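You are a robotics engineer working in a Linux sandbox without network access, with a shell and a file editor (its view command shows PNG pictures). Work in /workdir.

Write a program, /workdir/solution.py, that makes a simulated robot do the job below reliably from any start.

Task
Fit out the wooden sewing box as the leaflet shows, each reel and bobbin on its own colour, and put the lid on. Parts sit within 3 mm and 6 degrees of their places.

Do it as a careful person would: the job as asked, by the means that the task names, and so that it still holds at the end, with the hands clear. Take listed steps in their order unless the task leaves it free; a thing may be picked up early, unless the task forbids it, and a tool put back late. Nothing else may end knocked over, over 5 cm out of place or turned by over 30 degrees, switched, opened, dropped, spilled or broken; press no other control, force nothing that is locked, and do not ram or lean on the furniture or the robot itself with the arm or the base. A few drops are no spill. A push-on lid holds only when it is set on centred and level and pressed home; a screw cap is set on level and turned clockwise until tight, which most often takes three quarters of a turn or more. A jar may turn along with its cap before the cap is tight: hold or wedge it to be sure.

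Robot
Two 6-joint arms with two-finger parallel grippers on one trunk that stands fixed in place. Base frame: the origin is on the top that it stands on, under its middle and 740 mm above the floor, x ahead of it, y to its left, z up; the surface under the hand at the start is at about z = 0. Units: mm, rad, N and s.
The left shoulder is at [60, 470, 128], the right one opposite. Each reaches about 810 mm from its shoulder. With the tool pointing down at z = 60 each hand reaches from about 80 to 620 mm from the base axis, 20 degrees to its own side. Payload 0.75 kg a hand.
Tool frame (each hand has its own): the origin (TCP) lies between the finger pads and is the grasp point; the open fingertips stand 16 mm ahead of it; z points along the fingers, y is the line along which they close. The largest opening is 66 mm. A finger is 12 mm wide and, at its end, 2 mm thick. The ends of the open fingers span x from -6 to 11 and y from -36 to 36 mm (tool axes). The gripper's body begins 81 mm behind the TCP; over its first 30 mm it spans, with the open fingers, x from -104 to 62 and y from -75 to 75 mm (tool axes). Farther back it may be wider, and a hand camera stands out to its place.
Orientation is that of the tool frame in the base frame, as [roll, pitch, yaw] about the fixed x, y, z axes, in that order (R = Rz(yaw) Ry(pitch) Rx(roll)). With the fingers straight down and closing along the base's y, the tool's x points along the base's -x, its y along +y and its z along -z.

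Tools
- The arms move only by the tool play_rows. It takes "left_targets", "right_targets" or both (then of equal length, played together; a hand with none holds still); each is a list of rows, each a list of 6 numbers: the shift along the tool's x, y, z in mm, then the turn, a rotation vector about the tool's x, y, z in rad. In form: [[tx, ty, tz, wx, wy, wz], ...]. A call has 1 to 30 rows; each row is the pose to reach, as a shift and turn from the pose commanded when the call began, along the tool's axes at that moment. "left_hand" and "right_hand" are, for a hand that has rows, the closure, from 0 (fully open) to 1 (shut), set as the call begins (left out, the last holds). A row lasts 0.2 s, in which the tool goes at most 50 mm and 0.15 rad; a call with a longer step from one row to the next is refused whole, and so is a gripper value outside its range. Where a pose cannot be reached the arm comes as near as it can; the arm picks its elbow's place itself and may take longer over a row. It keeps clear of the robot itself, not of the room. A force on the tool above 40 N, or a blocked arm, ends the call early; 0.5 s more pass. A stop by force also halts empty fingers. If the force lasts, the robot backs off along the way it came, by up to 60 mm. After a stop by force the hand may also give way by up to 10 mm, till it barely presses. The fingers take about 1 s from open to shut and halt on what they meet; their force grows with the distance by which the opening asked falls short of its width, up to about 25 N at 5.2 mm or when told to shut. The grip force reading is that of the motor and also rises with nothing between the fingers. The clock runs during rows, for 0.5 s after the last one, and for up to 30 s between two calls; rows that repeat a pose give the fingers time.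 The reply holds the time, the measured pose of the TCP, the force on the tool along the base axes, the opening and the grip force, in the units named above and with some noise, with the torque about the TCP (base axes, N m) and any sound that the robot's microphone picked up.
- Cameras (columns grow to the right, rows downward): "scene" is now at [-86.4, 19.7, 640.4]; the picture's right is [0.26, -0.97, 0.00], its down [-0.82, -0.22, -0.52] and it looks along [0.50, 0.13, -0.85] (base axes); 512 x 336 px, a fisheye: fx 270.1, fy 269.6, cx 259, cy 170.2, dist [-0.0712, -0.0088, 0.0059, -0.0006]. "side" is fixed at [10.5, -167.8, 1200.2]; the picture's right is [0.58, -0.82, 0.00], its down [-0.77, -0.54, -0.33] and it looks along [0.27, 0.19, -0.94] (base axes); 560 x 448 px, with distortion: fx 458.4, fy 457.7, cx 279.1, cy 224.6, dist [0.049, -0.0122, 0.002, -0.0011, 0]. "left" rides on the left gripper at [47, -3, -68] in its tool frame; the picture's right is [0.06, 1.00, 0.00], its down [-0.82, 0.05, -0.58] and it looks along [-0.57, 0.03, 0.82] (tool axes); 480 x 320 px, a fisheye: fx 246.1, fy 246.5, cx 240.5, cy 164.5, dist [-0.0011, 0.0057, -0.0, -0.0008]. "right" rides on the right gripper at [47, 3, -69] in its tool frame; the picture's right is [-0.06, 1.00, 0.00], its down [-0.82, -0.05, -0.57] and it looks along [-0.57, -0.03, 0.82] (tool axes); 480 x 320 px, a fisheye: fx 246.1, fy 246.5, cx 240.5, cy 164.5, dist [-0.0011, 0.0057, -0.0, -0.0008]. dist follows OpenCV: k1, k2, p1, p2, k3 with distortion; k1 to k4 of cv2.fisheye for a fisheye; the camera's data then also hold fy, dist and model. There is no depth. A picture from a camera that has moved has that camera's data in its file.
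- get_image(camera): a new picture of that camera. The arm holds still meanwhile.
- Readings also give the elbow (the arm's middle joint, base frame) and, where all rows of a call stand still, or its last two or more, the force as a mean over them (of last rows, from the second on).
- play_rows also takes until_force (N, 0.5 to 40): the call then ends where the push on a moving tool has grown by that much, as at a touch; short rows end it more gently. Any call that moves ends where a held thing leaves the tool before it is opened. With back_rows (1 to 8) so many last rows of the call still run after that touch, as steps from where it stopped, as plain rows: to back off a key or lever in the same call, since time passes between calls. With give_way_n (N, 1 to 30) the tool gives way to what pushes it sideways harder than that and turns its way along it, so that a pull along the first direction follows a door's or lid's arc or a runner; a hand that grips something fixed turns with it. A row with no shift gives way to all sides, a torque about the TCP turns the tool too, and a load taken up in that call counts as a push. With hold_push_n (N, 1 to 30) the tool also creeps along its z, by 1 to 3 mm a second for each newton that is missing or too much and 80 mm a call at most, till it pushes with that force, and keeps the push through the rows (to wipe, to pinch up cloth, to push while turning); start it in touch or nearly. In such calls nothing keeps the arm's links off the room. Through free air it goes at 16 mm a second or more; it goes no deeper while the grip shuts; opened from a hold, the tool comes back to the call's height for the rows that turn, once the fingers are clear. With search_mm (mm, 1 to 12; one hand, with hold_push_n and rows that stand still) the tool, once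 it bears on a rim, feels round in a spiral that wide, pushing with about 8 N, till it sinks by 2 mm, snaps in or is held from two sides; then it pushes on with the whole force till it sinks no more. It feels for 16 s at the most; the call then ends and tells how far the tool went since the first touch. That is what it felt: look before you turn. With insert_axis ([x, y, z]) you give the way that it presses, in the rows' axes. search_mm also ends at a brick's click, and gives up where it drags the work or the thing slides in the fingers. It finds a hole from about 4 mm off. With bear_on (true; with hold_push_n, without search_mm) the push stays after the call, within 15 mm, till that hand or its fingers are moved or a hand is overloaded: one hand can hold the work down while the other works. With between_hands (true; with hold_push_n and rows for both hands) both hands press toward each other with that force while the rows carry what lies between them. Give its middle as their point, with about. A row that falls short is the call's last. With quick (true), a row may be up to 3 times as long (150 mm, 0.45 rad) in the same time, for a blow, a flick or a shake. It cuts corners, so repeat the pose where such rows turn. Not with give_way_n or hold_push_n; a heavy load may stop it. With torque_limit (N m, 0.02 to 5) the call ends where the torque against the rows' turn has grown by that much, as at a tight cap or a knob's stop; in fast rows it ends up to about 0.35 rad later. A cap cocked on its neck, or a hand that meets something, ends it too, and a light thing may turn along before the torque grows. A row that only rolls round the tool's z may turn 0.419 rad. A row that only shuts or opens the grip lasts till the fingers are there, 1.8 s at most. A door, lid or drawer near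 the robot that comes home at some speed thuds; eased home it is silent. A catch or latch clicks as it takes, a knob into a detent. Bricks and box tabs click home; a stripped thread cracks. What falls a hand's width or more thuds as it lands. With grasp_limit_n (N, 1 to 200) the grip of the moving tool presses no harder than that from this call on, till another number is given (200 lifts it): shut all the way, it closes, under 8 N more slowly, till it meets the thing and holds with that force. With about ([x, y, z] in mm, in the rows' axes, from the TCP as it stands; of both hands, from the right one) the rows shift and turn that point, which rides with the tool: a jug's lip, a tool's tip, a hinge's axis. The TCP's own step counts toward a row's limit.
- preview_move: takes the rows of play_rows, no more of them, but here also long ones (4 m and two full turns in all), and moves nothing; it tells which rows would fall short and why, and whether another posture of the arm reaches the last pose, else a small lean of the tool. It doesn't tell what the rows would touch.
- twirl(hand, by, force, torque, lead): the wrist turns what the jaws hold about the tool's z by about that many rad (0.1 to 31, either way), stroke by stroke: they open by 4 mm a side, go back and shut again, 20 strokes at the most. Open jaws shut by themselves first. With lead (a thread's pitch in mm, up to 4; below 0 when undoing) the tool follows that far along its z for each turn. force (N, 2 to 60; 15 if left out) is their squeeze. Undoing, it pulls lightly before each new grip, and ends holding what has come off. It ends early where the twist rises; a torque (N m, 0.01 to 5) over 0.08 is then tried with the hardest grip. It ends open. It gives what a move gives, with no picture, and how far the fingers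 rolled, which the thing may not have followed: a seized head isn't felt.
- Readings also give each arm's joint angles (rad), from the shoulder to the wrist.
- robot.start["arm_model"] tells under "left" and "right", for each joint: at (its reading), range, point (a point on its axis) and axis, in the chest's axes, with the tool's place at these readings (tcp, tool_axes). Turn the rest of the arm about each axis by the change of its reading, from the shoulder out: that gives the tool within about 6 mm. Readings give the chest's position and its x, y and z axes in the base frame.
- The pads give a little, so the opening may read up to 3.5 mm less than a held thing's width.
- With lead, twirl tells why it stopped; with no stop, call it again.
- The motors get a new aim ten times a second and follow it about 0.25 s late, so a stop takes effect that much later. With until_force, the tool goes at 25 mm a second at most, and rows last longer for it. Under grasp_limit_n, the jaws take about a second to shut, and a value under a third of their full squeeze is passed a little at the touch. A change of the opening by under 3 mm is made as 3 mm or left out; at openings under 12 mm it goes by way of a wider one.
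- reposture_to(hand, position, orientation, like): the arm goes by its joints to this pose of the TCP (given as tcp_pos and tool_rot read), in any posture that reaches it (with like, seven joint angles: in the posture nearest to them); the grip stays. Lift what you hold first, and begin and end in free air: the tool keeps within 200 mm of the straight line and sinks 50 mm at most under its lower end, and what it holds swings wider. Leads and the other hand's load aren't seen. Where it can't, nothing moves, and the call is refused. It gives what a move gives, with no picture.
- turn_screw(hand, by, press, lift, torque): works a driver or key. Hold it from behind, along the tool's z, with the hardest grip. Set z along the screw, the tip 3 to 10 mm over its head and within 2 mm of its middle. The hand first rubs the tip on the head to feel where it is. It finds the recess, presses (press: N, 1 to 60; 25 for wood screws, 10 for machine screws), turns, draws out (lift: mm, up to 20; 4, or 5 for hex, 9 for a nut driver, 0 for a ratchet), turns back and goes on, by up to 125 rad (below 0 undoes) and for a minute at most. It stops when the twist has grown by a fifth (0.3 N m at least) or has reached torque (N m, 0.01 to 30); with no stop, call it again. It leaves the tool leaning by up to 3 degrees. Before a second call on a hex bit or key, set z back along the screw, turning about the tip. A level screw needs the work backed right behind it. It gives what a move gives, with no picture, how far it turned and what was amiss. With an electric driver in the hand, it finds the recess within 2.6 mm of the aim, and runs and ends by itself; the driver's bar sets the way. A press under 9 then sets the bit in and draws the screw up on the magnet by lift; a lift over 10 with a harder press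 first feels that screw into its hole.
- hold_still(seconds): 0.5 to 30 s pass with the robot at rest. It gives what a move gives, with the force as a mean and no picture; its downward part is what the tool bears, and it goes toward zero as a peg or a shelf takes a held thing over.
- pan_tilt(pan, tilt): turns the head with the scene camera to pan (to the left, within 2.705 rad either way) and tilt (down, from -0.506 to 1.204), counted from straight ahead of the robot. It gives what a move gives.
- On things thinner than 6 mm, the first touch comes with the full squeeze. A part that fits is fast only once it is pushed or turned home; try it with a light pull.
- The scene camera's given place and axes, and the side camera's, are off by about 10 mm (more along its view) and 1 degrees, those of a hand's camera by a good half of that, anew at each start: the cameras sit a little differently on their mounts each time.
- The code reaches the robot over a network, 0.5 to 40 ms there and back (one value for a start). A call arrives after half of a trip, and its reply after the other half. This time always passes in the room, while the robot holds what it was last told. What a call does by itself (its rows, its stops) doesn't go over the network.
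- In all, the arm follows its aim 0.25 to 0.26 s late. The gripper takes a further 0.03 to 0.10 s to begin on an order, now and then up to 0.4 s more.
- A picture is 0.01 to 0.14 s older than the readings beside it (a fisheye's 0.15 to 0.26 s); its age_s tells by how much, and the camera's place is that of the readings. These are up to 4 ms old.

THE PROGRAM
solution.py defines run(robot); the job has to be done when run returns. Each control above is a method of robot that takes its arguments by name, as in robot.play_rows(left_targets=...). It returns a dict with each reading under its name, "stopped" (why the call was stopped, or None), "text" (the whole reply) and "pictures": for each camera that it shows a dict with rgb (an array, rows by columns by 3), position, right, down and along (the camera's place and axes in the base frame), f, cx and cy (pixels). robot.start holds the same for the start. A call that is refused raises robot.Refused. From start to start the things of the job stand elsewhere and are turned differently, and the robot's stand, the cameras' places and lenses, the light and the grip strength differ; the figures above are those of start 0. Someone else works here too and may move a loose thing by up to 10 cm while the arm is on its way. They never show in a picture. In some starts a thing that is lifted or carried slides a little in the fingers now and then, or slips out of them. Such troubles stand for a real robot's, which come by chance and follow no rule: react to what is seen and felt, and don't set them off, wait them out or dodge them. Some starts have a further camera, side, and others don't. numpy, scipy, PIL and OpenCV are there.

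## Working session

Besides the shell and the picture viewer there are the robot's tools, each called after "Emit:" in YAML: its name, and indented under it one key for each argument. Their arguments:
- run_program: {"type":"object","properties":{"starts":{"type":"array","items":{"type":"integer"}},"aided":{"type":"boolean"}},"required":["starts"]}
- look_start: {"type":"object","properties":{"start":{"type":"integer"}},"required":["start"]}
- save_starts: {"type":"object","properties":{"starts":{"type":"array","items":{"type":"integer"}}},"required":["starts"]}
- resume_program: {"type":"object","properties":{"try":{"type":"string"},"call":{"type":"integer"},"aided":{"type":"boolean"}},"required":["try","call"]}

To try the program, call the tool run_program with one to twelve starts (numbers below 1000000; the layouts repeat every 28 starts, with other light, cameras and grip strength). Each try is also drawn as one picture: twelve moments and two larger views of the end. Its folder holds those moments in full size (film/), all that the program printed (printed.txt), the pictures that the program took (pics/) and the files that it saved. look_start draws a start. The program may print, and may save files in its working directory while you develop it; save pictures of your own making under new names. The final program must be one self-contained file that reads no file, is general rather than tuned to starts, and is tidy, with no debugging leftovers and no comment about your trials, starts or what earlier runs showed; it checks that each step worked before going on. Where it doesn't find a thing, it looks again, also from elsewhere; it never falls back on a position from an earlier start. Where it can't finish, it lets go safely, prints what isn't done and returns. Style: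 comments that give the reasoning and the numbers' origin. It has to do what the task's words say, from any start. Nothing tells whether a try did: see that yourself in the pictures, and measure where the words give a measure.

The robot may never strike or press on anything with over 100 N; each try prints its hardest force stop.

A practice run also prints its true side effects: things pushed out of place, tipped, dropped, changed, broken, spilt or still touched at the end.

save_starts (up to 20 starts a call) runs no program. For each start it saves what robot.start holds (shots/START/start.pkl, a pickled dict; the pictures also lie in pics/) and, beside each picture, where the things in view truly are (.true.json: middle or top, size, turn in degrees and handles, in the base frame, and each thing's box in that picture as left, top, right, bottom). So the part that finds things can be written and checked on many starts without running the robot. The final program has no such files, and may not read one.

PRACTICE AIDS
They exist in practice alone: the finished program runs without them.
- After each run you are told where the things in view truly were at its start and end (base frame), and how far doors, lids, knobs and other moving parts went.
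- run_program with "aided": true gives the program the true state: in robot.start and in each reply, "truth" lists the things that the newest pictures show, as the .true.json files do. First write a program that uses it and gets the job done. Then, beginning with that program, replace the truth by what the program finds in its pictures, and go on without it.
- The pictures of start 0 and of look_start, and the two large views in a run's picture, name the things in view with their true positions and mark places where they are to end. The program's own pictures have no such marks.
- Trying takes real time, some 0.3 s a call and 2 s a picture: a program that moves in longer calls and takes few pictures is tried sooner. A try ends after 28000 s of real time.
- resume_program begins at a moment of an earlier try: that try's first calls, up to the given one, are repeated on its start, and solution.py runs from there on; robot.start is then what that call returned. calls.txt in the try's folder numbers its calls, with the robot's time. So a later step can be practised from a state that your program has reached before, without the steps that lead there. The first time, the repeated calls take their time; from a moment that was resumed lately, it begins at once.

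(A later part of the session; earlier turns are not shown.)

```bash
cd /workdir; cat src/j_worker.py; cat exp_inject.py exp_d2.py
```

```text
# ----------------------------------------------------------------------------------------------
# Moving the hands about and measuring with their cameras
# ----------------------------------------------------------------------------------------------
PARK = {"left": pose((320, 420, 240), pointing()), "right": pose((320, -420, 240), pointing())}


def camera_pose(target, azimuth, slant, distance):
    """The tool's pose for a look at target: toward azimuth, slant off the vertical, from that far.

    The camera looks 35 degrees off the fingers; the target comes 12 degrees off its axis, clear of them."""
    R = pointing(azimuth, slant - 23 * DEG)
    ray = np.array([np.cos(azimuth) * np.sin(slant), np.sin(azimuth) * np.sin(slant), -np.cos(slant)])
    return pose(target - ray * distance - R @ (47, 0, -68.5), R)


def bearing(side, point):
    return np.arctan2(point[1] - SHOULDER[side][1], point[0] - SHOULDER[side][0])


def spacing_for(shape):
    return 1.3 if getattr(shape, "round", False) else 2.5


def in_axes(R, info):
    """An information matrix for a thing's own axes R, along the room's axes."""
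    R = np.kron(np.eye(2), R[:3, :3])
    return R @ info @ R.T


def between_pads(hold):
    """A divider's pose in the tool's axes, put square to the flat pads and midway between them."""
    x, y = unit(hold[:3, 0] * (1, 0, 1)), np.array([0, np.sign(hold[1, 1]), 0])
    return pose(hold[:3, 3] * (1, 0, 1), np.stack([x, y, np.cross(x, y)], 1))


class Worker:
    def __init__(self, robot):
        self.robot, self.rig = robot, Rig()
        self.room = Room(self.rig)
        self.arms = {side: Arm(robot, self.rig, side) for side in SHOULDER}
        self.arms["left"].mate, self.arms["right"].mate = self.arms["right"], self.arms["left"]

    def figure(self, arm):
        return arm_figure(arm.side, arm.tool, arm.q, arm.width)

    def clearance(self, arm, T, q):
        """The least distance of the arm and its load from anything, for each pose T with joints q."""
        balls = hand_balls(arm.width)
        if arm.held:
            load = outline_balls(arm.held.shape)
            balls = np.vstack([balls, np.c_[apply(arm.hold, load[:, :3]), load[:, 3]]])
        # The other arm gets 17 mm more: its errors add to this one's, and its figure is rough.
        shape, place = self.figure(arm.mate)
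        shape.solids = np.array(shape.solids) + (0, 0, 0, 0, 0, 17, 17)
        return self.room.hand_distances(arm.side, T, q, balls, [arm.held], [(shape, place)]).min(1)

    def arch(self, arm, start, end, margin, count):
        """A way between two sets of joint angles, arched as high as it takes to keep a margin; or None."""
        s = np.linspace(0, 1, 41)[:, None]
        low, high = np.minimum(RANGE[arm.side][0], start), np.maximum(RANGE[arm.side][1], start)
        arches = [(0, 0), (0, 0.12), (0.12, 0.12), (0, 0.35), (0.06, 0), (0.25, -0.15), (0.25, 0.3), (0.5, -0.35), (0.55, 0)]
        for steep, (shoulder, elbow) in itertools.product((1.5, 6), arches[:count]):
            arch = np.minimum(1, steep * np.sin(np.pi * s)) * (0, -shoulder, -elbow, 0, shoulder + elbow, 0)
            path = np.clip(start + s * (end - start) + arch, low, high)
            tools = np.array([self.rig.tool(arm.side, q) for q in path])
            d = self.clearance(arm, tools, path)
            gone = np.r_[0, np.cumsum(norm(np.diff(tools[:, :3, 3], axis=0), axis=1))]
            # Where the way begins or ends closer than the margin, it only has to gain room from there.
            ramp = np.minimum(d[0] + gone / 10, d[-1] + (gone[-1] - gone) / 10) - 1
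            if (d > np.minimum(margin, ramp)).all() and (count == len(arches) or d[-1] > margin):
                return path
        return None

    def route(self, arm, T):
        """The joints' way to T, or None. If need be the arm swings round in an upright posture, clear of the wall."""
        start, end = arm.q, self.rig.joints(arm.side, T)
        if not np.isfinite(end).all():
            return None
        half, inward = (start + end) / 2, -0.5 * np.sign(SHOULDER[arm.side][1])
        detours = [[]] + [[np.array([waist, shoulder, elbow, 0, np.pi - shoulder - elbow, roll]) for waist, roll in stops]
                          for shoulder, elbow in ((-0.05, 1.55), (0.15, 1.25), (-0.25, 1.6), (0.1, 1.75))
                          for stops in ([half[[0, 5]]], [start[[0, 5]], end[[0, 5]]], [(inward, start[5]), (inward, end[5])])]
        # 8 mm to spare; or else 3, or as much as the arm has now.
        for margin in (8, min(3, self.clearance(arm, arm.tool[None], start[None])[0] - 1)):
            for stops in detours:
                path = start[None]
                for stop in [*stops, end]:
                    leg = self.arch(arm, path[-1], stop, margin, 9 if stop is end else 4)
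                    if leg is None:
                        break
                    path = np.vstack([path, leg[1:]])
                else:
                    return path
        return None

    def travel(self, arm, T, rest=3, **options):
        path = self.route(arm, T)
        if path is None:
            raise Trouble("there is no clear way for the " + arm.side + " arm")
        arm.tweak = np.eye(4)
        arm.follow(path, 42, rest, **options)
        self.carry(arm)

    def carry(self, arm):
        if arm.held:
            arm.held.T = arm.tool @ arm.hold

    def rise(self, arm, rest=0):
        """Lift the hand straight up, till it and its load are over the box's rim."""
        lowest = apply(arm.tool, PAD)[2] - 9
        if arm.held:
            lowest = min(lowest, apply(arm.tool @ arm.hold, outline_balls(arm.held.shape)[:, :3])[:, 2].min())
        lift = CARRY_LEVEL - lowest
        while lift > 3 and slack(arm.side, arm.joints(raised(arm.tool, lift))) < -0.02:
            lift -= 3
        if lift > 3:
            arm.line(raised(arm.tool, lift), 25, rest)
        self.carry(arm)

    def park(self, arm):
        if norm(arm.tool[:3, 3] - PARK[arm.side][:3, 3]) > 40:
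            self.rise(arm)
            self.travel(arm, PARK[arm.side], 0)

    def go_and_look(self, arm, poses, slide=0):
        """A picture from the first of these tool poses that the arm can get to, or None."""
        self.rise(arm)
        poses = np.array(poses)
        q = self.rig.joints(arm.side, poses)
        ok = np.flatnonzero(slack(arm.side, q) > 0.04)
        for i in ok[self.clearance(arm, poses[ok], q[ok]) > 18][:4] if len(ok) else ():
            try:
                self.travel(arm, poses[i], **arm.opened(FULL_OPENING))
                return self.look(arm, slide)
            except Trouble:
                continue
        return None

    def look(self, arm, slide=0):
        """A picture, placed by the box if enough of that is in it."""
        view = arm.look()
        self.carry(arm)
        view.others = [self.figure(arm.mate)]
        view.box_fit = see_box(self.rig, arm, view, self.room.scene([self.room.box]) + view.others, slide)
        return view

    def fit(self, thing, views, guess, prior, reaches, begin=None):
        """Fit a thing to pictures. Seen from the side, a held one has to do without a known backdrop."""
        others, shape = self.room.scene([thing]), thing.shape
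        return Fit(lambda T: [visible_edges(v, shape, T, others + v.others, spacing_for(shape), v.from_the_side)
                              for v in views], guess, prior, reaches, begin)

    def swung(self, thing, view, tool, guess):
        """The guess for a held thing, after the swing and slide between the pads that suits a side view best."""
        others, pad, span = self.room.scene([thing]) + view.others, tool @ pose(PAD), np.linspace(-1, 1, 81)
        for swings, along, up in ((24 * span, [0], 9 * span[::5]), (1.2 * span[::10], [0], 3 * span[::10]), ([0], 15 * span, [0])):
            edges = visible_edges(view, thing.shape, guess, others, 3 if len(up) > 1 else 1.5, True)
            if len(along) > 1:
                # Only the ends and the notches tell of a slide along the thing.
                across = np.abs(edges.D[:, 0]) < 0.5
                edges = Edges(view, edges.P[across], edges.D[across], edges.change[across])
            if len(edges) > 20:
                slips = np.array(list(itertools.product(swings, along, up)))
                poses = np.array([shifted(pad @ pose(R=rot((0, a * DEG, 0))) @ inv(pad) @ guess, guess[:3, :3] @ (x, 0, z))
                                  for a, x, z in slips])
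                moves = view.project(placed(poses, edges.P))
                score = edges.suits(guess, 70, moves - edges.where(guess)[0]) - np.abs(slips) @ (0.002, 0.006, 0.006)
                guess = poses[score.argmax()]
        return guess

    def slid(self, thing, view, guess, reach):
        """The guess, slid across the picture by up to reach mm to where the thing's edges suit best."""
        edges = visible_edges(view, thing.shape, guess, self.room.scene([thing]) + view.others, spacing_for(thing.shape))
        pixels = min(reach * view.f / norm(guess[:3, 3] - view.T[:3, 3]), 30)
        return edges.slid(guess, round(pixels)) if len(edges) > 10 else guess

    def refit(self, thing, views, spread):
        """Measure a thing at rest anew, within some spread (mm) of where it was.

        Returns whether it is there; None if the pictures don't tell."""
        tipped = 0.05 < lean(thing.T) < 1.4
        turn = (0.08, 0.08, 0.05) if tipped else (0.012, 0.012, 0.05) if lean(thing.T) < 1 else (0.04, 0.04, 0.15)
        prior = information((spread, spread, 2), turn)
        fits = [self.fit(thing, views, thing.T, prior, (4, 3, 2), begin)
                for begin in (thing.T, self.slid(thing, views[-1], thing.T, 1.5 * spread))]
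        fit = max(fits, key=lambda f: f.share)
        note("refit", thing.name, fit.count, fit.share, gap(fit.T, thing.T)[:3])
        if fit.count < 15 or fit.share < 0.35:
            return False if fit.count > 40 and fit.share < 0.15 else None
        thing.T = fit.T
        return True

    def stands(self, thing, view):
        """Whether a view shows a large thing within some 8 mm of its place on the table."""
        prior = information((4, 4, 1), (0.005, 0.005, 0.04))
        fits = [self.fit(thing, [view], thing.T, prior, (6, 4, 2), T) for T in (thing.T, self.slid(thing, view, thing.T, 8))]
        note("stands", [(fit.count, round(fit.share, 2)) for fit in fits])
        return any(fit.count < 30 or fit.share > 0.38 for fit in fits)

    def measure_load(self, arm, helper=None, fresh=False):
        """Look at what the hand holds. Returns the pictures; the helper's shows a long thing from the side."""
        thing, part, eyes = arm.held, arm.held.shape, [arm, helper] if helper else [arm]
        if not arm.holds():
            raise Trouble("the " + thing.name + " has slipped from the fingers")
        views = [self.look(eye) for eye in eyes]
        for eye, view in zip(eyes, views):
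            anchor(self.rig, eye, view)
            view.from_the_side = eye is helper
        tool = views[0].T @ inv(self.rig.mount(arm.side))
        guess = tool @ (between_pads(arm.first_hold) if part.flat and arm.width < 10 else arm.first_hold)
        # The pads fix the thing along their y; along x and z, and about y, it can slip.
        close = information((1.5, 0.6, 1.5), (0.02, 0.02, 0.01)) if fresh else information((0.4, 0.3, 0.4), 0.006)
        loose = in_axes(tool, information((4, 0.6, 4), (0.03, 0.12, 0.01)))
        if helper:
            guess = self.swung(thing, views[1], tool, guess)
            close = information((1.5, 0.4, 1.5), (0.006, 0.02, 0.006))
        fit = kept = moved = self.fit(thing, views, guess, in_axes(tool, close), (4, 3, 2))
        # Chance may suit a few edges better elsewhere, so it takes a clear gain to believe in a slip.
        if kept.share < 0.62 and not helper:
            begins = [guess, self.slid(thing, views[0], guess, 8), raised(guess, -5)]
            begins += [tool @ pose(PAD, rot((0, a, 0))) @ pose(-PAD) @ arm.first_hold
                       for a in np.outer((1, 2, 3, 4.5, 6), (-0.06, 0.06)).ravel() if kept.share < 0.5]
            moved = max((self.fit(thing, views, guess, loose, (8, 5, 3, 2), T) for T in begins), key=lambda f: f.share)
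            if moved.share > max(kept.share + 0.2, 0.55):
                fit = moved
        note("load", kept.count, kept.share, moved.share, gap(inv(tool) @ fit.T, arm.first_hold) * (1, 1, 1, 57, 57, 57), "w", arm.width)
        if fit.share > 0.25:
            arm.hold = inv(tool) @ fit.T
            if fresh or helper or fit is not kept:
                arm.first_hold = arm.hold
        self.carry(arm)
        return views


# fault injection: the named things slip from the fingers once, after a random carried distance
DROPS={};GONE={}
_play=Arm.play
def play_inj(a,aims,**o):
    t=a.held
    if t is not None and id(t) in DROPS and a.width<a.plan.span+2 and not o:
        P=np.array([chain(a.side,q)[0][:3,3] for q in [a.aim,*aims]]);c=GONE.get(id(t),0)+np.cumsum(norm(np.diff(P,axis=0),axis=1))
        GONE[id(t)]=c[-1]
        if c[-1]>DROPS[id(t)]:
            k=int(np.argmax(c>DROPS.pop(id(t))))+1
            _play(a,aims[:k]+[aims[k-1]])
            try:
                _play(a,[a.aim],**a.opened(a.plan.span+8));_play(a,[a.aim]*2);_play(a,[a.aim],**a.opened(0))
            except Trouble as e: note('inj',e)
            note('DROPPED',t.name,c[k-1],(a.tool@a.hold)[:3,3]);print('DROPPED',t.name,round(c[k-1]),(a.tool@a.hold)[:3,3].round())
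            raise Trouble('injected slip')
    _play(a,aims,**o)
Arm.play=play_inj
def seed(robot): return np.random.default_rng(int(abs(np.sum(robot.start['pictures']['scene']['position']))*1000)+SALT)
def prelude(job):
    *parts,lid=job.room.kit
    job.get_ready()
    job.sweep(np.ones(len(TABLE_POINTS), np.float32), lambda: all(t.score > t.shape.clear for t in parts[3:]))
    for large in (job.room.board, lid, job.room.rack): job.examine(large)
def way(job,t):
    return 75+norm((job.rig.box()@t.seat)[:2,3]-t.T[:2,3])*1.1
SALT=1
def run2(robot):
    job=Job(robot);r=seed(robot);prelude(job);kit=job.room.kit
    k=r.integers(3);t=kit[k]
    DROPS[id(t)]=r.uniform(15,75) if r.random()<0.4 else r.uniform(75,way(job,t))
    some=[kit[i] for i in sorted(r.choice(np.arange(3,15),3,replace=False))]
    for t in some+[kit[-1]]:
        DROPS[id(t)]=r.uniform(15,75) if r.random()<0.3 or t.T is None else r.uniform(75,way(job,t))
    try:
        ok=job.fit_all(kit[:3]);ok2=job.fit_all(some)
        if ok and ok2: job.fit_all(kit[-1:])
    except Trouble as e: print('END',e)
    for a in job.arms.values(): job.park(a)
    job.head_view()
    print('not done',[t.name for t in kit[:3]+some+kit[-1:] if not t.seated])
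```

```bash
cd /workdir; cat src/e_things.py src/f_arm.py
```

```text
# ----------------------------------------------------------------------------------------------
# The kit. Sizes in mm, as measured in hand-camera pictures; z = 0 is each thing's underside.
# ----------------------------------------------------------------------------------------------
COLOURS = {"yellow": (200, 160, 45), "green": (72, 114, 65), "blue": (66, 80, 122), "red": (160, 55, 47)}
# Places in the box, as the leaflet shows them: x along it, y toward the side with the reels.
FLOOR, BLOCK_TOP, POST_TOP, LINER_TOP, RIM = 10.3, 38.0, 29.7, 62.1, 67.7
REEL_PEGS = {"yellow": (-68, 44), "green": (68, 44), "blue": (108, 44), "red": (-108, 44)}
BOBBIN_PINS = {"yellow": (19, 63), "green": (-19, 25), "blue": (19, 25), "red": (-19, 63)}
TAPE_RING, CUSHION_RING, NEEDLE_SOCKET, THIMBLE_POST = (88, -44), (-88, -44), (20, -44), (-20, -44)


def box_shape():
    s, slot = Shape(), 2.15
    s.block((-135, 135), (-91, 91), (2.7, FLOOR), FELT, edges=False).solid((-135, 135), (-91, 91), (0, FLOOR))
    for k in (-1, 1):
        s.block((-140, 140), sorted((k * 90.7, k * 96)), (2.7, RIM), WOOD, 0.5)
        s.block(sorted((k * 134.7, k * 140)), (-90.7, 90.7), (2.7, RIM), WOOD, 0.5)
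        for x in ((-134.7, -44 - slot), (-44 + slot, 44 - slot), (44 + slot, 134.7)):
            s.block(x, sorted((k * 86, k * 90.7)), (FLOOR, LINER_TOP), WOOD, 0.5)
        for y in ((-86, -slot), (slot, 86)):
            s.block(sorted((k * 130, k * 134.7)), y, (FLOOR, LINER_TOP), WOOD, 0.5)
        # The slots for the dividers lie in shadow.
        for x in (-44, 44):
            s.block((x - slot, x + slot), sorted((k * 86.1, k * 90.7)), (FLOOR, 59), DIM, 0.5, False)
        s.block(sorted((k * 130.1, k * 134.7)), (-slot, slot), (FLOOR, 59), DIM, 0.5, False)
        for x, y, top in ((130, 86, LINER_TOP), (135, 91, RIM)):
            s.solid((-140, 140), (k * y, k * 96), (0, top)).solid((k * x, k * 140), (-96, 96), (0, top))
    s.block((-38, 38), (6, 82), (FLOOR, BLOCK_TOP), WOOD, 0.45).solid((-38, 38), (6, 82), (0, BLOCK_TOP))
    for colour, (x, y) in REEL_PEGS.items():
        s.turned(x, y, [(17.1, FLOOR + 0.2), (5.3, FLOOR + 0.2)], COLOURS[colour])
        s.turned(x, y, [(2.8, FLOOR), (2.8, 42.3), (1.6, 43.8), (0, 43.8)], WOOD).post(x, y, (0, 44), 3)
    for colour, (x, y) in BOBBIN_PINS.items():
        s.turned(x, y, [(13.7, BLOCK_TOP + 0.2), (4.3, BLOCK_TOP + 0.2)], COLOURS[colour])
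        s.turned(x, y, [(2.3, BLOCK_TOP), (2.3, 50.8), (1.3, 51.8), (0, 51.8)], BRASS).post(x, y, (0, 52), 3)
    for place, inner, outer, top in ((TAPE_RING, 25.35, 29.1, 18.4), (CUSHION_RING, 25.35, 29.1, 18.4),
                                     (NEEDLE_SOCKET, 10.25, 13.45, 30.3)):
        s.turned(*place, [(outer, FLOOR), (outer, top), (inner, top), (inner, FLOOR)], WOOD, 0.45)
        s.post(*place, (0, top), outer)
    s.turned(*THIMBLE_POST, [(11.9, FLOOR), (11.9, POST_TOP), (5, POST_TOP), (5, 46.8), (0, 46.8)], WOOD, 0.5)
    return s.post(*THIMBLE_POST, (0, POST_TOP), 12).post(*THIMBLE_POST, (0, 47), 5)


def rack_shape():
    s, colour = Shape(), (185, 150, 100)
    s.block((-75, 75), (-48, 48), (0, 8), colour, 0.55).solid((-75, 75), (-48, 48), (0, 8))
    for x in (-55, 55):
        for y in ((-48, -34.4), (-29.6, -2.4), (2.4, 29.6), (34.4, 48)):
            s.block((x - 8, x + 8), y, (8, 26), colour, 0.55)
        s.solid((x - 8, x + 8), (-48, 48), (0, 26))
    return s


def board_shape():
    """The board that the bobbins come on, with its row of pins, row of pegs, post and ring."""
    s, colour = Shape(), (215, 182, 126)
    s.block((-104, 104), (-123, 123), (0, 8), colour, 0.55).solid((-104, 104), (-123, 123), (0, 8))
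    for x, y, r, top in [(x, y, 2, top) for x, top in ((8, 24), (71, 22)) for y in (-90, -30, 30, 90)] + [(-61, 27, 3.5, 22)]:
        s.turned(x, y, [(r, 8), (r, top), (0, top)], WOOD, 0.45).post(x, y, (0, top), r + 0.5)
    return s.turned(-62, -22, [(12.7, 8), (12.7, 24), (10.2, 24), (10.2, 8)], WOOD, 0.4).post(-62, -22, (0, 24), 13)


def leaflet_shape():
    """The card, drawn lying flat, with its pictures; LEAFLET_LEAN stands it up, facing along -x."""
    s, dark, pale = Shape(), (115, 85, 50), (165, 135, 105)
    s.block((-208, 208), (4, 305), (-2, 0), PAPER).solid((-208, 208), (0, 305), (-40, 0))
    for u, v, colour in (((-168, -96), (197, 247), dark), ((-33, 37), (197, 247), pale), ((99, 169), (197, 247), pale),
                         ((-168, -96), (109, 159), pale), ((-64, 69), (102, 163), pale), ((99, 169), (109, 159), pale),
                         ((-168, -98), (21, 72), pale), ((-42, 48), (25, 87), dark), ((86, 186), (16, 84), dark),
                         ((-196, 107), (279, 297), (140, 128, 112))):
        s.block(u, v, (0, 0.01), colour)
    return s


class Part(Shape):
    """A shape that gets picked up and fitted.

    width: between the pads. holds: places (x, z) on it for the pads, the best first.
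    Heights above its seat: at gate it can catch on the box, under free it is past that, at drop it is let go.
    clear: a score above which a picture surely shows it."""

    def __init__(self, width, height, colour, holds, gate, free, drop, half_length=0.0):
        super().__init__()
        self.width, self.height, self.holds, self.half_length = width, height, holds, half_length
        self.colour, self.gate, self.free, self.clear = colour, gate, free, 0.75
        self.round, self.flat, self.flips, self.topples = not half_length, width < 10, False, 90 * DEG
        # The poses, in its seat's axes, in which it may be let go. A wide part leaves the fingers
        # little room: if need be it is let go higher, or leaning.
        self.leaves = [pose(UP * drop)] + [pose(UP * (drop + 4), rot(np.array(w) * 5 * DEG)) for w in (
            (0, 0, 0), (1, 1, 0), (1, -1, 0), (-1, 1, 0), (-1, -1, 0)) if width > 40]
        if self.round:
            self.post(0, 0, (0, height), width / 2)

    def outline(self, profile, colour, shade=0.6):
        return self.turned(0, 0, profile, colour, shade)


def reel_shape(colour):
    s = Part(28, 44, colour, [(0, 35), (0, 27)], gate=33.5, free=29, drop=3)
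    s.flips = True
    for z, k in ((0, 1), (44, -1)):
        s.outline([(3.25, z), (4.4, z)], WOOD).outline([(4.4, z), (11.3, z)], colour)
        s.outline([(11.3, z), (13.9, z + k * 0.5), (13.9, z + k * 3.05), (12.95, z + k * 3.05)], WOOD, 0.7)
    return s.outline([(3.25, 0), (3.25, 44)], DIM).outline([(12.95, 3.05), (12.95, 40.95)], colour, 0.5)


def bobbin_shape(colour):
    s = Part(20.4, 12, colour, [(0, 10)], gate=13.8, free=9.5, drop=3)
    s.flips = True
    s.outline([(2.9, 12), (10.15, 12), (10.15, 11), (9.65, 11), (9.65, 1), (10.15, 1)], colour, 0.6)
    return s.outline([(10.15, 1), (10.15, 0), (2.9, 0)], colour, 0.4).outline([(2.9, 0), (2.9, 12)], DIM)


def tape_shape():
    s = Part(48.5, 21, (215, 125, 136), [(0, 18.5)], gate=8.1, free=14, drop=5.5)
    s.outline([(0, 0), (22, 0), (24.25, 1.7), (24.25, 17.1), (20.8, 20.5), (7.7, 20.5)], s.colour, 0.7)
    return s.outline([(7.7, 20.5), (7.7, 21), (0, 21)], (215, 205, 185))


def needle_case_shape():
    s = Part(17.5, 50.5, (95, 68, 45), [(0, 40), (0, 31)], gate=20, free=15, drop=3)
    s.dull = True
    s.outline([(0, 0), (7.3, 0), (8.6, 1.5), (8.6, 31), (8.75, 31)], s.colour, 0.7)
    s.outline([(8.75, 31), (8.75, 34)], BRASS, 0.8)
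    return s.outline([(8.75, 34), (8.75, 45.8), (7.3, 49), (0, 50.5)], s.colour, 0.7)


def thimble_shape():
    s = Part(18, 22, (195, 185, 168), [(0, 14)], gate=17, free=12, drop=2)
    s.shiny, s.topples, s.clear = True, 96 * DEG, 0.62
    s.outline([(8.3, 0), (9.6, 0), (9.5, 2), (6.5, 20.8), (0, 22)], s.colour, 0.58)
    return s.outline([(8.3, 0), (5.5, 20), (0, 20)], (50, 46, 42))


def pincushion_shape():
    s = Part(48.6, 34.5, (145, 47, 44), [(0, 19.5), (0, 24)], gate=8.1, free=14, drop=5)
    s.outline([(0, 0), (12, 0), (17.5, 2.5), (21, 5.5), (23, 9), (24.3, 14), (24.3, 18), (23.6, 22), (22, 27),
               (19.5, 30), (16.5, 32), (12, 33.7), (7.1, 34.5)], s.colour, 0.8)
    return s.outline([(7.1, 34.5), (0, 34.5)], (65, 90, 58))


def divider_shape(half_length, notches, notched_above):
    holds = [(x, 36.5) for x in (0, -20, 20, -35, 35, -55, 55, -66, 66) if not notched_above or abs(abs(x) - 44) > 15]
    colour = (185, 150, 100)
    s = Part(4, 44, colour, holds, gate=51.8, free=50.3, drop=0, half_length=half_length)
    whole, cut = ((0, 22), (22, 44)) if notched_above else ((22, 44), (0, 22))
    s.block((-half_length, half_length), (-2, 2), whole, colour, 0.55)
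    ends = [-half_length, *[x + k * 2.3 for x in notches for k in (-1, 1)], half_length]
    for x in zip(ends[::2], ends[1::2]):
        s.block(x, (-2, 2), cut, colour, 0.55)
    return s.solid((-half_length, half_length), (-2, 2), (0, 44))


def lid_shape():
    colour = (200, 150, 90)
    s = Part(28, 36, colour, [(0, 26)], gate=5.6, free=4.1, drop=0, half_length=134)
    for k in (-1, 1):
        s.block((-134, 134), sorted((k * 69.9, k * 89.8)), (0, 7), colour, 0.5)
        s.block(sorted((k * 114, k * 134)), (-69.9, 69.9), (0, 7), colour, 0.5)
    s.block((-11, 11), (-69.9, 69.9), (0, 7), colour, 0.5).solid((-134, 134), (-90, 90), (0, 7)).post(0, 0, (0, 37), 14)
    return s.outline([(7, 7), (7, 13.2), (12.4, 19), (14.1, 24), (13.9, 29), (11.2, 34.2), (0, 36)], (75, 45, 28), 0.8)


BOX, RACK, BOARD, LEAFLET, LID = box_shape(), rack_shape(), board_shape(), leaflet_shape(), lid_shape()
LONG_DIVIDER, SHORT_DIVIDER = divider_shape(133.8, (-44, 44), True), divider_shape(89.8, (0,), False)
LEAFLET_LEAN = pose(R=rot((0, 0, -np.pi / 2)) @ rot((60 * DEG, 0, 0)))


class Thing:
    """A shape in the room at the pose T (None while unknown), perhaps with a seat in the box.

    score: how well a hand camera's picture last bore that pose out. last: where it was before it went missing."""

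    def __init__(self, name, shape, seat=None):
        self.name, self.shape, self.seat = name, shape, seat
        self.T, self.score, self.last, self.not_at = None, 0.0, None, []
        self.seated = self.handled = False

    def lose(self):
        self.last = self.last if self.T is None else self.T
        self.T, self.seated, self.score = None, False, 0.0

    @property
    def middle(self):
        return apply(self.T, (0, 0, self.shape.height / 2))


def kit():
    """The things to fit, in the leaflet's order."""
    things = [Thing("long divider", LONG_DIVIDER, flat_pose(0, 0, FLOOR))]
    things += [Thing("short divider", SHORT_DIVIDER, flat_pose(x, 0, FLOOR, np.pi / 2)) for x in (-44, 44)]
    things += [Thing(c + " reel", reel_shape(COLOURS[c]), flat_pose(*p, FLOOR)) for c, p in REEL_PEGS.items()]
    things += [Thing(c + " bobbin", bobbin_shape(COLOURS[c]), flat_pose(*p, BLOCK_TOP)) for c, p in BOBBIN_PINS.items()]
    return things + [Thing("tape measure", tape_shape(), flat_pose(*TAPE_RING, FLOOR)),
                     Thing("needle case", needle_case_shape(), flat_pose(*NEEDLE_SOCKET, FLOOR)),
                     Thing("thimble", thimble_shape(), flat_pose(*THIMBLE_POST, POST_TOP)),
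                     Thing("pincushion", pincushion_shape(), flat_pose(*CUSHION_RING, FLOOR)),
                     Thing("lid", LID, flat_pose(0, 0, LINER_TOP))]


# ----------------------------------------------------------------------------------------------
# Calibration: where the hands truly are
# ----------------------------------------------------------------------------------------------
class Rig:
    """A Kalman filter over what the readings don't tell, fed by pictures of the fingers and the box.

    For each arm: six joint offsets, the error of the camera's mount, a shift of the base; then the
    box's x, y and heading. The first spreads are those that the task gives for these errors."""
    FIRST = {"left": 0, "right": 15}

    def __init__(self):
        arm = [0.015] * 3 + [0.035] * 3 + [4.0] * 3 + [0.008] * 3 + [1.5] * 3
        self.x, self.P = np.zeros(33), np.diag(np.square(arm + arm + [1.0, 1.0, 1.0]))

    def share_of(self, side, x=None):
        return (self.x if x is None else x)[self.FIRST[side]:][:15]

    def tool(self, side, q, x=None):
        x = self.share_of(side, x)
        return shifted(chain(side, q + x[:6])[0], x[12:])

    def joints(self, side, T):
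        """The readings at which the tool is truly at T (one pose or many)."""
        x, T = self.share_of(side), T.copy()
        T[..., :3, 3] -= x[12:]
        return joints_for(side, T) - x[:6]

    def mount(self, side, x=None):
        x = self.share_of(side, x)
        return CAMERA[side] @ pose(x[6:9], rot(x[9:12]))

    def camera(self, side, q, x=None):
        return self.tool(side, q, x) @ self.mount(side, x)

    def box(self, x=None):
        x = self.x if x is None else x
        return flat_pose(x[30], x[31], 0, x[32])

    def put_box(self, T, spread):
        self.x[30:], self.P[30:], self.P[:, 30:] = (*T[:2, 3], heading(T)), 0, 0
        self.loosen_box(spread)

    def loosen_box(self, spread):
        """The box may have slid by this many mm, at its middle or at its ends."""
        self.P[30:, 30:] += np.diag(np.square([spread, spread, spread / 140]))

    def slope(self, misfit, x):
        base = misfit(x)
        return base, np.stack([(misfit(x + d) - base) / 1e-5 for d in np.eye(33) * 1e-5], 1)

    def surprise(self, misfit, noise):
        r, J = self.slope(misfit, self.x)
        return r @ np.linalg.solve(J @ self.P @ J.T + noise, r)

    def learn(self, misfit, noise):
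        """Take in that misfit(x) is zero within the covariance noise."""
        x = self.x
        for _ in range(2):
            r, J = self.slope(misfit, x)
            gain = self.P @ J.T @ np.linalg.inv(J @ self.P @ J.T + noise)
            x = self.x - gain @ (r + J @ (self.x - x))
        keep = np.eye(33) - gain @ J
        self.x, self.P = x, keep @ self.P @ keep.T + gain @ noise @ gain.T


# ----------------------------------------------------------------------------------------------
# One arm
# ----------------------------------------------------------------------------------------------
FULL_OPENING = 66.0
# A finger's corners in the tool's axes, y counted outward from its pad: the blade, then the knuckle.
BLADE = np.array([(8.5, 0, 16.5), (-1.7, 0, 16.5), (8.5, 2, 16.5), (-1.7, 2, 16.5),
                  (-26, 6.8, -50), (19, 5.5, -36), (19, 25.5, -36), (-24, 28, -45)])
KNUCKLE = np.array([(x, y, z) for x, z in ((17, -31), (23, -38), (25, -48), (19, -70), (-26, -70), (-26, -50))
                    for y in (6, 30)])


class Trouble(Exception):
    """A step did not go as planned."""


class Arm:
    def __init__(self, robot, rig, side):
        self.robot, self.rig, self.side = robot, rig, side
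        self.tweak, self.mate, self.plan = np.eye(4), None, None
        # What the hand holds, and that thing's pose in the tool's axes: now, and as first measured.
        self.held, self.hold, self.first_hold = None, np.eye(4), np.eye(4)
        self.read(robot.start)
        self.aim = self.q.copy()
        self.way, self.rested, self.synced = np.zeros(6), 3, False

    def read(self, reply):
        """The joints' own readings come in steps of 1.5 mrad; the tool's pose tells their angles more finely."""
        side = self.side
        coarse = np.array(reply[side + "_joint angles"])[JOINTS] * SENSE[side]
        R = Rotation.from_euler("xyz", reply[side + "_tool_rot"]).as_matrix()
        fine = joints_for(side, pose(reply[side + "_tcp_pos"], R))
        self.q = fine if norm(fine - coarse) < 0.03 else coarse
        self.width, self.force = reply[side + "_grip_width"], np.array(reply[side + "_force"])

    @property
    def tool(self):
        return self.tweak @ self.rig.tool(self.side, self.q)

    def joints(self, T):
        return self.rig.joints(self.side, inv(self.tweak) @ T)

    def lag(self, q, way):
        """How far the joints stay off their aim after moving forward (way 1) or back (way -1)."""
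        # In mrad, from the readings. The shoulder's sag and friction grow as the elbow swings out.
        out = ELBOW_OUT * np.cos(q[1]) + UPPER_ARM * np.sin(q[1])
        middle = np.array([0.5, 14 + 0.05 * out, 6.5, 0, 0.5, 0.5])
        half = np.array([2.4, 15.5 + 0.019 * out, 7.3, 2.6, 4.2, 2.6])
        return (middle - half * way) / 1000

    def sync(self):
        """Give the arm an aim outright: rows count from the last aim, which a stop leaves unknown.

        If the robot refuses, where the arm stands is taken for its aim till after the next move."""
        self.aim = self.q - self.lag(self.q, 0)
        T = chain(self.side, self.aim)[0]
        try:
            self.read(self.robot.reposture_to(
                hand=self.side, position=T[:3, 3].tolist(),
                orientation=Rotation.from_matrix(T[:3, :3]).as_euler("xyz").tolist(),
                like=np.insert(self.aim * SENSE[self.side], 2, 0).tolist()))
            self.synced = True
        except self.robot.Refused:
            self.synced = False

    def play(self, aims, **options):
        """Aim the joints at each of these angles in turn, a row each."""
        # Twenty rows of 0.14 rad keep a call's turn under the half turn that a rotation vector can tell.
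        for i in range(0, len(aims), 20):
            part, back = aims[i:i + 20], inv(chain(self.side, self.aim)[0])
            rows = [gap(back @ chain(self.side, q)[0], np.eye(4)).tolist() for q in part]
            try:
                reply = self.robot.play_rows(**{self.side + "_targets": rows}, **options)
            except self.robot.Refused as refusal:
                raise Trouble(str(refusal))
            self.read(reply)
            self.mate.read(reply)
            # A picture is up to 0.26 s old and the arm 0.25 s late: three still rows make up for that.
            same = [np.array_equal(q, part[-1]) for q in [self.aim, *part]]
            self.aim, self.rested = part[-1], sum(same) - 1 + (self.rested if all(same) else 0)
            if reply["stopped"] or "out of reach" in reply["text"]:
                self.sync()
                self.mate.sync()
                raise Trouble(reply["stopped"] or "the arm was held back")
        if not self.synced:
            self.sync()

    def follow(self, path, speed, rest=0, bias=0.0, **options):
        """Go through closely spaced joint angles, at most speed mm a row, leading each joint by its lag."""
        path = np.array(path)
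        if not np.isfinite(path).all():
            raise Trouble("the pose is out of reach")
        poses = [chain(self.side, q)[0] for q in path]
        steps = np.array([gap(b, a) for a, b in zip(poses, poses[1:])])
        cost = np.r_[0, np.cumsum(np.maximum(norm(steps[:, :3], axis=1) / speed, norm(steps[:, 3:], axis=1) / 0.12))]
        at = np.linspace(0, cost[-1], int(cost[-1]) + 2)
        path = np.stack([np.interp(at, cost, path[:, j]) for j in range(6)], 1)
        aims = [self.aim]
        for before, q in zip(path, path[1:]):
            moves = np.abs(q - before) > 3e-4
            self.way = np.where(moves, np.sign(q - before), self.way)
            aim = q - self.lag(q, self.way) - bias
            d = gap(chain(self.side, aim)[0], chain(self.side, aims[-1])[0])
            n = int(max(norm(d[:3]) / 46, norm(d[3:]) / 0.14)) + 1
            aims += list(np.linspace(aims[-1], aim, n + 1)[1:])
        self.play(aims[1:] + aims[-1:] * rest, **options)

    def line(self, T, speed=30, rest=0, **options):
        """Go straight to T. What the joints now lag by more than expected, they are taken to keep."""
        here = self.tool
        d = gap(T, here)
        n = int(max(norm(d[:3]) / 10, norm(d[3:]) / 0.05)) + 2
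        path = self.joints(np.array([step(here, d * k) for k in np.linspace(0, 1, n)]))
        bias = np.clip(self.q - self.aim - self.lag(self.q, self.way), -0.004, 0.004)
        self.follow(path, speed, rest, bias / 2, **options)

    def come_down(self, T, way=UP):
        """Go to T by way of 7 mm above it: that takes up the joints' friction as creeping down will need it."""
        self.line(shifted(T, 7 * way), 20)
        self.line(T, 8, 3)

    def creep(self, frame, goal, stride=1.0, sway=0.0):
        """Lower a frame that rides with the tool onto goal, steering by the readings after each stride.

        With sway it circles that many mm off its line, to find an opening that it bears on.
        Returns False if it is held up by 6 mm, which comes to a push of some 10 N."""
        top = (self.tool @ frame)[2, 3] - goal[2, 3]
        wanted, count = raised(goal, top), int(max(top, 0) / stride) + 1
        for k in range(1, count + 1):
            here, before = self.tool @ frame, wanted
            miss = gap(before, here)
            if miss[2] < -6:
                return False
            wanted = shifted(goal, (sway * np.cos(0.9 * k), sway * np.sin(0.9 * k), top * (1 - k / count)))
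            # Each new aim comes with a random error of 0.4 mm, so only part of a miss is made up for.
            d = self.joints(wanted @ inv(frame)) - self.joints(before @ inv(frame)) + np.linalg.solve(
                jacobian(self.side, self.q, here[:3, 3]), miss * (0.4, 0.4, 0.2, 0.2, 0.2, 0.4))
            if not np.isfinite(d).all():
                raise Trouble("the pose is out of reach")
            # A joint that turns back has to take up its friction first; those that bear weight keep going one way.
            way = np.where(np.abs(d) > 3e-4, np.sign(d), self.way)
            d += (0.45, 0, 0, 0.45, 0, 0.45) * (self.lag(self.q, self.way) - self.lag(self.q, way))
            self.way = way
            self.play([self.aim + np.clip(d, -0.04, 0.04)])
        return True

    def reaches(self, T, straight=True):
        """Whether the robot lets the tool go straight to T, or get there at all: it keeps the arm off its own parts."""
        row = gap(inv(chain(self.side, self.aim)[0]) @ chain(self.side, self.joints(T))[0], np.eye(4))
        if not np.isfinite(row).all():
            return False
        text = self.robot.preview_move(**{self.side + "_targets": [row.tolist()]})["text"]
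        return ("short by" if straight else "no clear posture") not in text

    def opened(self, width):
        """The argument that sets the fingers' opening in a move."""
        return {self.side + "_hand": float(np.clip(1 - width / FULL_OPENING, 0, 1))}

    def grip(self, width):
        self.play([self.aim], **self.opened(width))

    def holds(self):
        """Whether the opening suits the planned grasp: it reads up to 3.5 mm less than what is held."""
        return max(self.plan.span - 5, 1.2) < self.width < self.plan.span + 2

    def fingers(self, points):
        """Points given for one finger, on both, in the tool's axes."""
        return [(points + (0, self.width / 2, 0)) * (1, k, 1) for k in (-1, 1)]

    def look(self):
        """A picture from the hand's camera, with the fingers masked out."""
        if self.rested < 3:
            self.play([self.aim] * (3 - self.rested))
        view = View(self.robot.get_image(camera=self.side)["pictures"][self.side])
        view.q = joints_for(self.side, view.T @ inv(CAMERA[self.side]))
        view.side, view.T = self.side, self.tweak @ self.rig.camera(self.side, view.q)
        hidden = np.zeros((view.h, view.w), np.uint8)
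        for corners in self.fingers(BLADE) + self.fingers(KNUCKLE):
            P = (corners[:, None, None] + np.linspace(0, 1, 5)[:, None] * (corners - corners[:, None])[:, :, None])
            uv = view.pixels(apply(inv(self.rig.mount(self.side)), P.reshape(-1, 3)))
            cv2.fillConvexPoly(hidden, cv2.convexHull(np.round(uv).astype(np.int32)), 1)
        view.lens, view.free = view.free, view.free & (cv2.dilate(hidden, np.ones((3, 3))) == 0)
        return view

    def learn_mount(self, view):
        """Find the camera's place on the hand from the two long edges of each finger's outline."""
        P, D, change = [], [], []
        for a, b, inward in (((-1.9, 0.05, 16), (-12.85, 3.1, -14), -1), ((8.4, 2.1, 16), (14.3, 15.5, -14), 1)):
            ends = self.fingers(np.array([a, b], float))
            for k, (a, b) in zip((-1, 1), ends):
                P.append(a + np.outer(np.linspace(0.05, 0.9, 25), b - a))
                D.append(np.tile(unit(b - a), (25, 1)))
                change.append(np.tile(k * inward * (tone(TABLE) - tone(BLACK)), (25, 1)))
        own = copy.copy(view)
        own.T, own.free = self.rig.mount(self.side), view.lens
        edges = Edges(own, np.vstack(P), np.vstack(D), np.vstack(change))
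        begins = [edges.slid(pose(own.T[:3, 2] * depth), 27) for depth in (-8, 0, 8)]
        fit = max((Fit(lambda T: [edges], np.eye(4), information(5, 0.008), (10, 6, 4, 2), T) for T in begins),
                  key=lambda f: f.share)
        if fit.share > 0.8:
            seen = inv(own.T) @ fit.T
            self.rig.learn(lambda x: gap(self.rig.mount(self.side, x) @ seen, np.eye(4)),
                           np.linalg.inv(fit.info + information(50, 0.1)) + np.linalg.inv(information(0.3, 0.001)))
        return fit
```

```bash
cd /workdir; cat runs/033_start3/printed.txt | head -40; grep -n "thimble" runs/033_start3/notes.txt | grep -v "check " | cut -c1-200 | head -90
```

```text
DROPPED short divider 64 [ 333. -232.   57.]
injected slip
DROPPED yellow reel 266 [444. 214.  81.]
injected slip
DROPPED blue bobbin 36 [352. 398.  39.]
injected slip
DROPPED thimble 78 [383. 167.  71.]
injected slip
the fingers missed the thimble
the fingers missed the thimble
the thimble is not to be found
DROPPED lid 37 [ 431. -440.   20.]
injected slip
not done []
cpu 189 pictures 347
43: 16 found thimble 0.49 [351. 336.  19.] 0.03
87: 26 found thimble 0.66 [378. 158.  10.] 1.60
190: 91 found thimble 0.50 [351. 341.  19.] 0.03
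198: 94 found thimble 0.70 [381. 157.  10.] 1.63
280:123 study thimble [0.5 0.7 0.7] 1.59 [375.8 167.   10.1]
281:123 == thimble left table 15.43 [380.9 166.9  10.1] 1.57
283:124 refit thimble 107 0.77 [ 1.3 -0.5 -1. ]
284:125 refit thimble 130 0.78 [-0.6  1.   1.8]
286:125 DROPPED thimble 77.66 [383.  167.   71.2]
300:127 found thimble 0.51 [349. 345.  19.] 0.04
313:130 study thimble [0.5 0.5 0.5] 0.06 [349.9 341.1   8.1]
314:130 == thimble left seat 2.13 [349.3 338.6   8.1] 0.03
315:131 refit thimble 91 0.80 [0.3 1.4 0.4]
316:132 refit thimble 87 0.72 [ 0.7  1.1 -0.1]
327:136 sits thimble 1 89 0.75 0.65 0.86 4.61 1.46
328:137 sits thimble 2 183 0.72 0.51 1.04 4.88 2.22
329:138 sits thimble 3 262 0.69 0.56 0.85 -1.07 6.60
330:139 sits thimble 4 330 0.67 0.52 0.88 -1.32 6.42
339:143 study thimble [0.2 0.  0.3] 0.13 [236.7   8.4  33.7]
354:148 found thimble 0.59 [397. 160.   9.] 1.65
365:151 study thimble [0.7 0.3 0.8] 1.57 [386.6 162.9  10. ]
366:151 == thimble left table 7.16 [386.6 163.9  10. ] 1.61
369:152 refit thimble 67 0.81 [ 0.4 -0.5  0.1]
370:153 refit thimble 69 0.93 [-0.5  0.3  0.1]
378:159 study thimble [0. 0. 0.] 1.57 [369. 480.   9.]
384:160 found thimble 0.48 [621. 286.  10.] 1.58
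389:163 study thimble [0.4 0.4 0. ] 1.69 [617.5 295.3  10.2]
448:180 found thimble 0.53 [263. 350.  19.] 0.04
464:183 study thimble [0.2 0.6 0.6] 1.63 [253.7 340.2  18.2]
465:183 == thimble left table 7.89 [253.2 338.2  18.2] 1.65
469:184 refit thimble 69 0.75 [0.9 1.2 0.5]
470:185 refit thimble 67 0.61 [-2.  -0.6  0.4]
484:191 study thimble [0. 0. 0.] 1.57 [369. 480.   9.]
551:209 found thimble 0.65 [241. 475.  11.] 0.02
560:212 study thimble [0.4 0.3 0.4] 0.06 [238.  477.7   0.1]
561:212 == thimble left seat 2.20 [238.3 476.6   0.1] 0.02
564:213 refit thimble 97 0.56 [ 1.5 -0.1  0.3]
565:214 refit thimble 81 0.36 [-1.2 -0.8  1.2]
567:214 TROUBLE the fingers missed the thimble
575:217 study thimble [0.4 0.5 0.4] 0.09 [237.7 477.5   1.5]
576:217 == thimble left table 8.34 [239.4 479.5   1.5] 0.11
578:218 refit thimble 94 0.52 [-0.5 -5.6  0.5]
579:219 refit thimble 63 0.60 [-0.3 -2.6 -0.6]
581:219 TROUBLE the fingers missed the thimble
590:222 study thimble [0.2 0.4 0.3] 1.63 [247.8 463.3  10.2]
622:231 found thimble 0.50 [266.  -1.  19.] 1.68
625:234 study thimble [0.3 0.  0.3] 1.60 [268.6  -3.7  20.5]
720:267 TROUBLE the thimble is not to be found
726:269 found thimble 0.53 [241. 471.  10.] 1.60
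735:272 study thimble [0.3 0.4 0.4] 1.65 [248.2 463.2  10.1]
756:277 found thimble 0.58 [221. 478.   9.] 1.67
770:282 study thimble [0.6 0.4 0.2] 1.66 [247.9 462.7  10.1]
771:282 == thimble left table 8.87 [248.  462.6  10.1] 1.67
773:283 refit thimble 66 0.74 [-0.4  1.2  1.2]
774:284 refit thimble 68 0.74 [-0.1 -0.2 -1.3]
784:290 study thimble [0.6 0.3 0.8] 1.61 [369.2 479.7   8.9]
785:290 == thimble left table 14.69 [369.2 480.3   8.9] 1.61
787:291 refit thimble 67 0.87 [ 0.3 -0.5  0.3]
788:292 refit thimble 76 0.86 [0.1 0.2 0.1]
794:298 study thimble [0.6 0.7 0.6] 0.05 [460.7 480.8   0.1]
795:298 == thimble left seat 2.05 [460.5 480.8   0.1] 0.03
796:299 refit thimble 92 0.60 [-0.4 -1.4  2.3]
797:300 refit thimble 86 0.81 [-0.8 -0.6 -0.6]
808:304 sits thimble 1 90 0.84 0.67 0.89 4.35 0.95
809:305 sits thimble 2 187 0.81 0.65 0.67 2.52 2.91
810:306 sits thimble 3 274 0.78 0.62 1.12 1.59 2.08
813:308 sits thimble 2 177 0.89 0.80 1.49 -0.21 0.88
```

```bash
cd /workdir; cat runs/033_start5/printed.txt | head -30; grep -n "divider" runs/033_start5/notes.txt | grep -v "check \|large " | cut -c1-200 | head -70
```

```text
DROPPED long divider 290 [282. -14.  82.]
injected slip
the other hand can't take the long divider
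the other hand can't take the long divider
the other hand can't take the long divider
the other hand can't take the long divider
the other hand can't take the long divider
the other hand can't take the long divider
the other hand can't take the long divider
END the long divider can't be put down
cpu 51 pictures 69
Traceback (most recent call last):
  File "solution.py", line 2776, in run
    try: (globals().get('run2') or _run)(robot)
         ~~~~~~~~~~~~~~~~~~~~~~~~~~~~~~~^^^^^^^
  File "solution.py", line 2733, in run2
    for a in job.arms.values(): job.park(a)
                                ~~~~~~~~^^^
  File "solution.py", line 1686, in park
    self.travel(arm, PARK[arm.side], 0)
    ~~~~~~~~~~~^^^^^^^^^^^^^^^^^^^^^^^^
  File "solution.py", line 1664, in travel
    arm.follow(path, 42, rest, **options)
    ~~~~~~~~~~^^^^^^^^^^^^^^^^^^^^^^^^^^^
  File "solution.py", line 902, in follow
    self.play(aims[1:] + aims[-1:] * rest, **options)
76: 24 == long divider right seat 4.66 [ 356.1 -276.9    8. ] 0.00
78: 25 refit long divider 180 0.73 [-0.4 -0.1  0.4]
79: 26 refit long divider 168 0.94 [-0.8  0.2  0.2]
84: 27 DROPPED long divider 290.05 [281.6 -13.5  81.6]
87: 31 == long divider left hand 6.24 [248.1   0.7  40.7] 1.33
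90: 32 refit long divider 83 0.59 [ 0.2 -0.1 -0.2]
91: 33 refit long divider 78 0.64 [ 0.1  0.2 -0.2]
95: 36 refit long divider 226 0.22 [ 0.8 -0.9  0.2]
96: 37 refit long divider 184 0.26 [-1.6 -0.1  0.5]
97: 38 refit long divider 206 0.24 [-0.5 -0.   0.3]
98: 38 TROUBLE the other hand can't take the long divider
101: 41 refit long divider 123 0.24 [ 6.1 -6.3  1.2]
102: 42 refit long divider 262 0.14 [ -1.  -14.1  -0.2]
103: 43 refit long divider 320 0.17 [  1.8 -13.7   0.3]
104: 43 TROUBLE the other hand can't take the long divider
107: 46 refit long divider 128 0.19 [ 3.7 -5.9  0.6]
108: 47 refit long divider 284 0.18 [ 4.5 -7.3  0.9]
109: 48 refit long divider 295 0.19 [ 4.5 -7.2  1.1]
110: 48 TROUBLE the other hand can't take the long divider
113: 51 refit long divider 123 0.22 [ 6.7 -7.1  1.4]
114: 52 refit long divider 220 0.21 [  1.6 -12.9   0.3]
115: 53 refit long divider 264 0.20 [-0.5  0.2  0.3]
116: 53 TROUBLE the other hand can't take the long divider
119: 56 refit long divider 123 0.20 [ 4.5 -5.9  0.9]
120: 57 refit long divider 104 0.20 [0.9 0.4 0.2]
121: 58 refit long divider 128 0.23 [ 4.  -5.8  1. ]
122: 58 TROUBLE the other hand can't take the long divider
125: 61 refit long divider 303 0.20 [ 4.7 -7.1  1. ]
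126: 62 refit long divider 289 0.22 [  0.9 -13.7   0.4]
127: 63 refit long divider 291 0.22 [  0.2 -14.2   0.1]
128: 63 TROUBLE the other hand can't take the long divider
131: 66 refit long divider 279 0.22 [ 2.8 -6.6  0.9]
132: 67 refit long divider 106 0.24 [0.9 0.6 0.2]
133: 68 refit long divider 307 0.21 [ 4.3 -6.7  1. ]
134: 68 TROUBLE the other hand can't take the long divider
```

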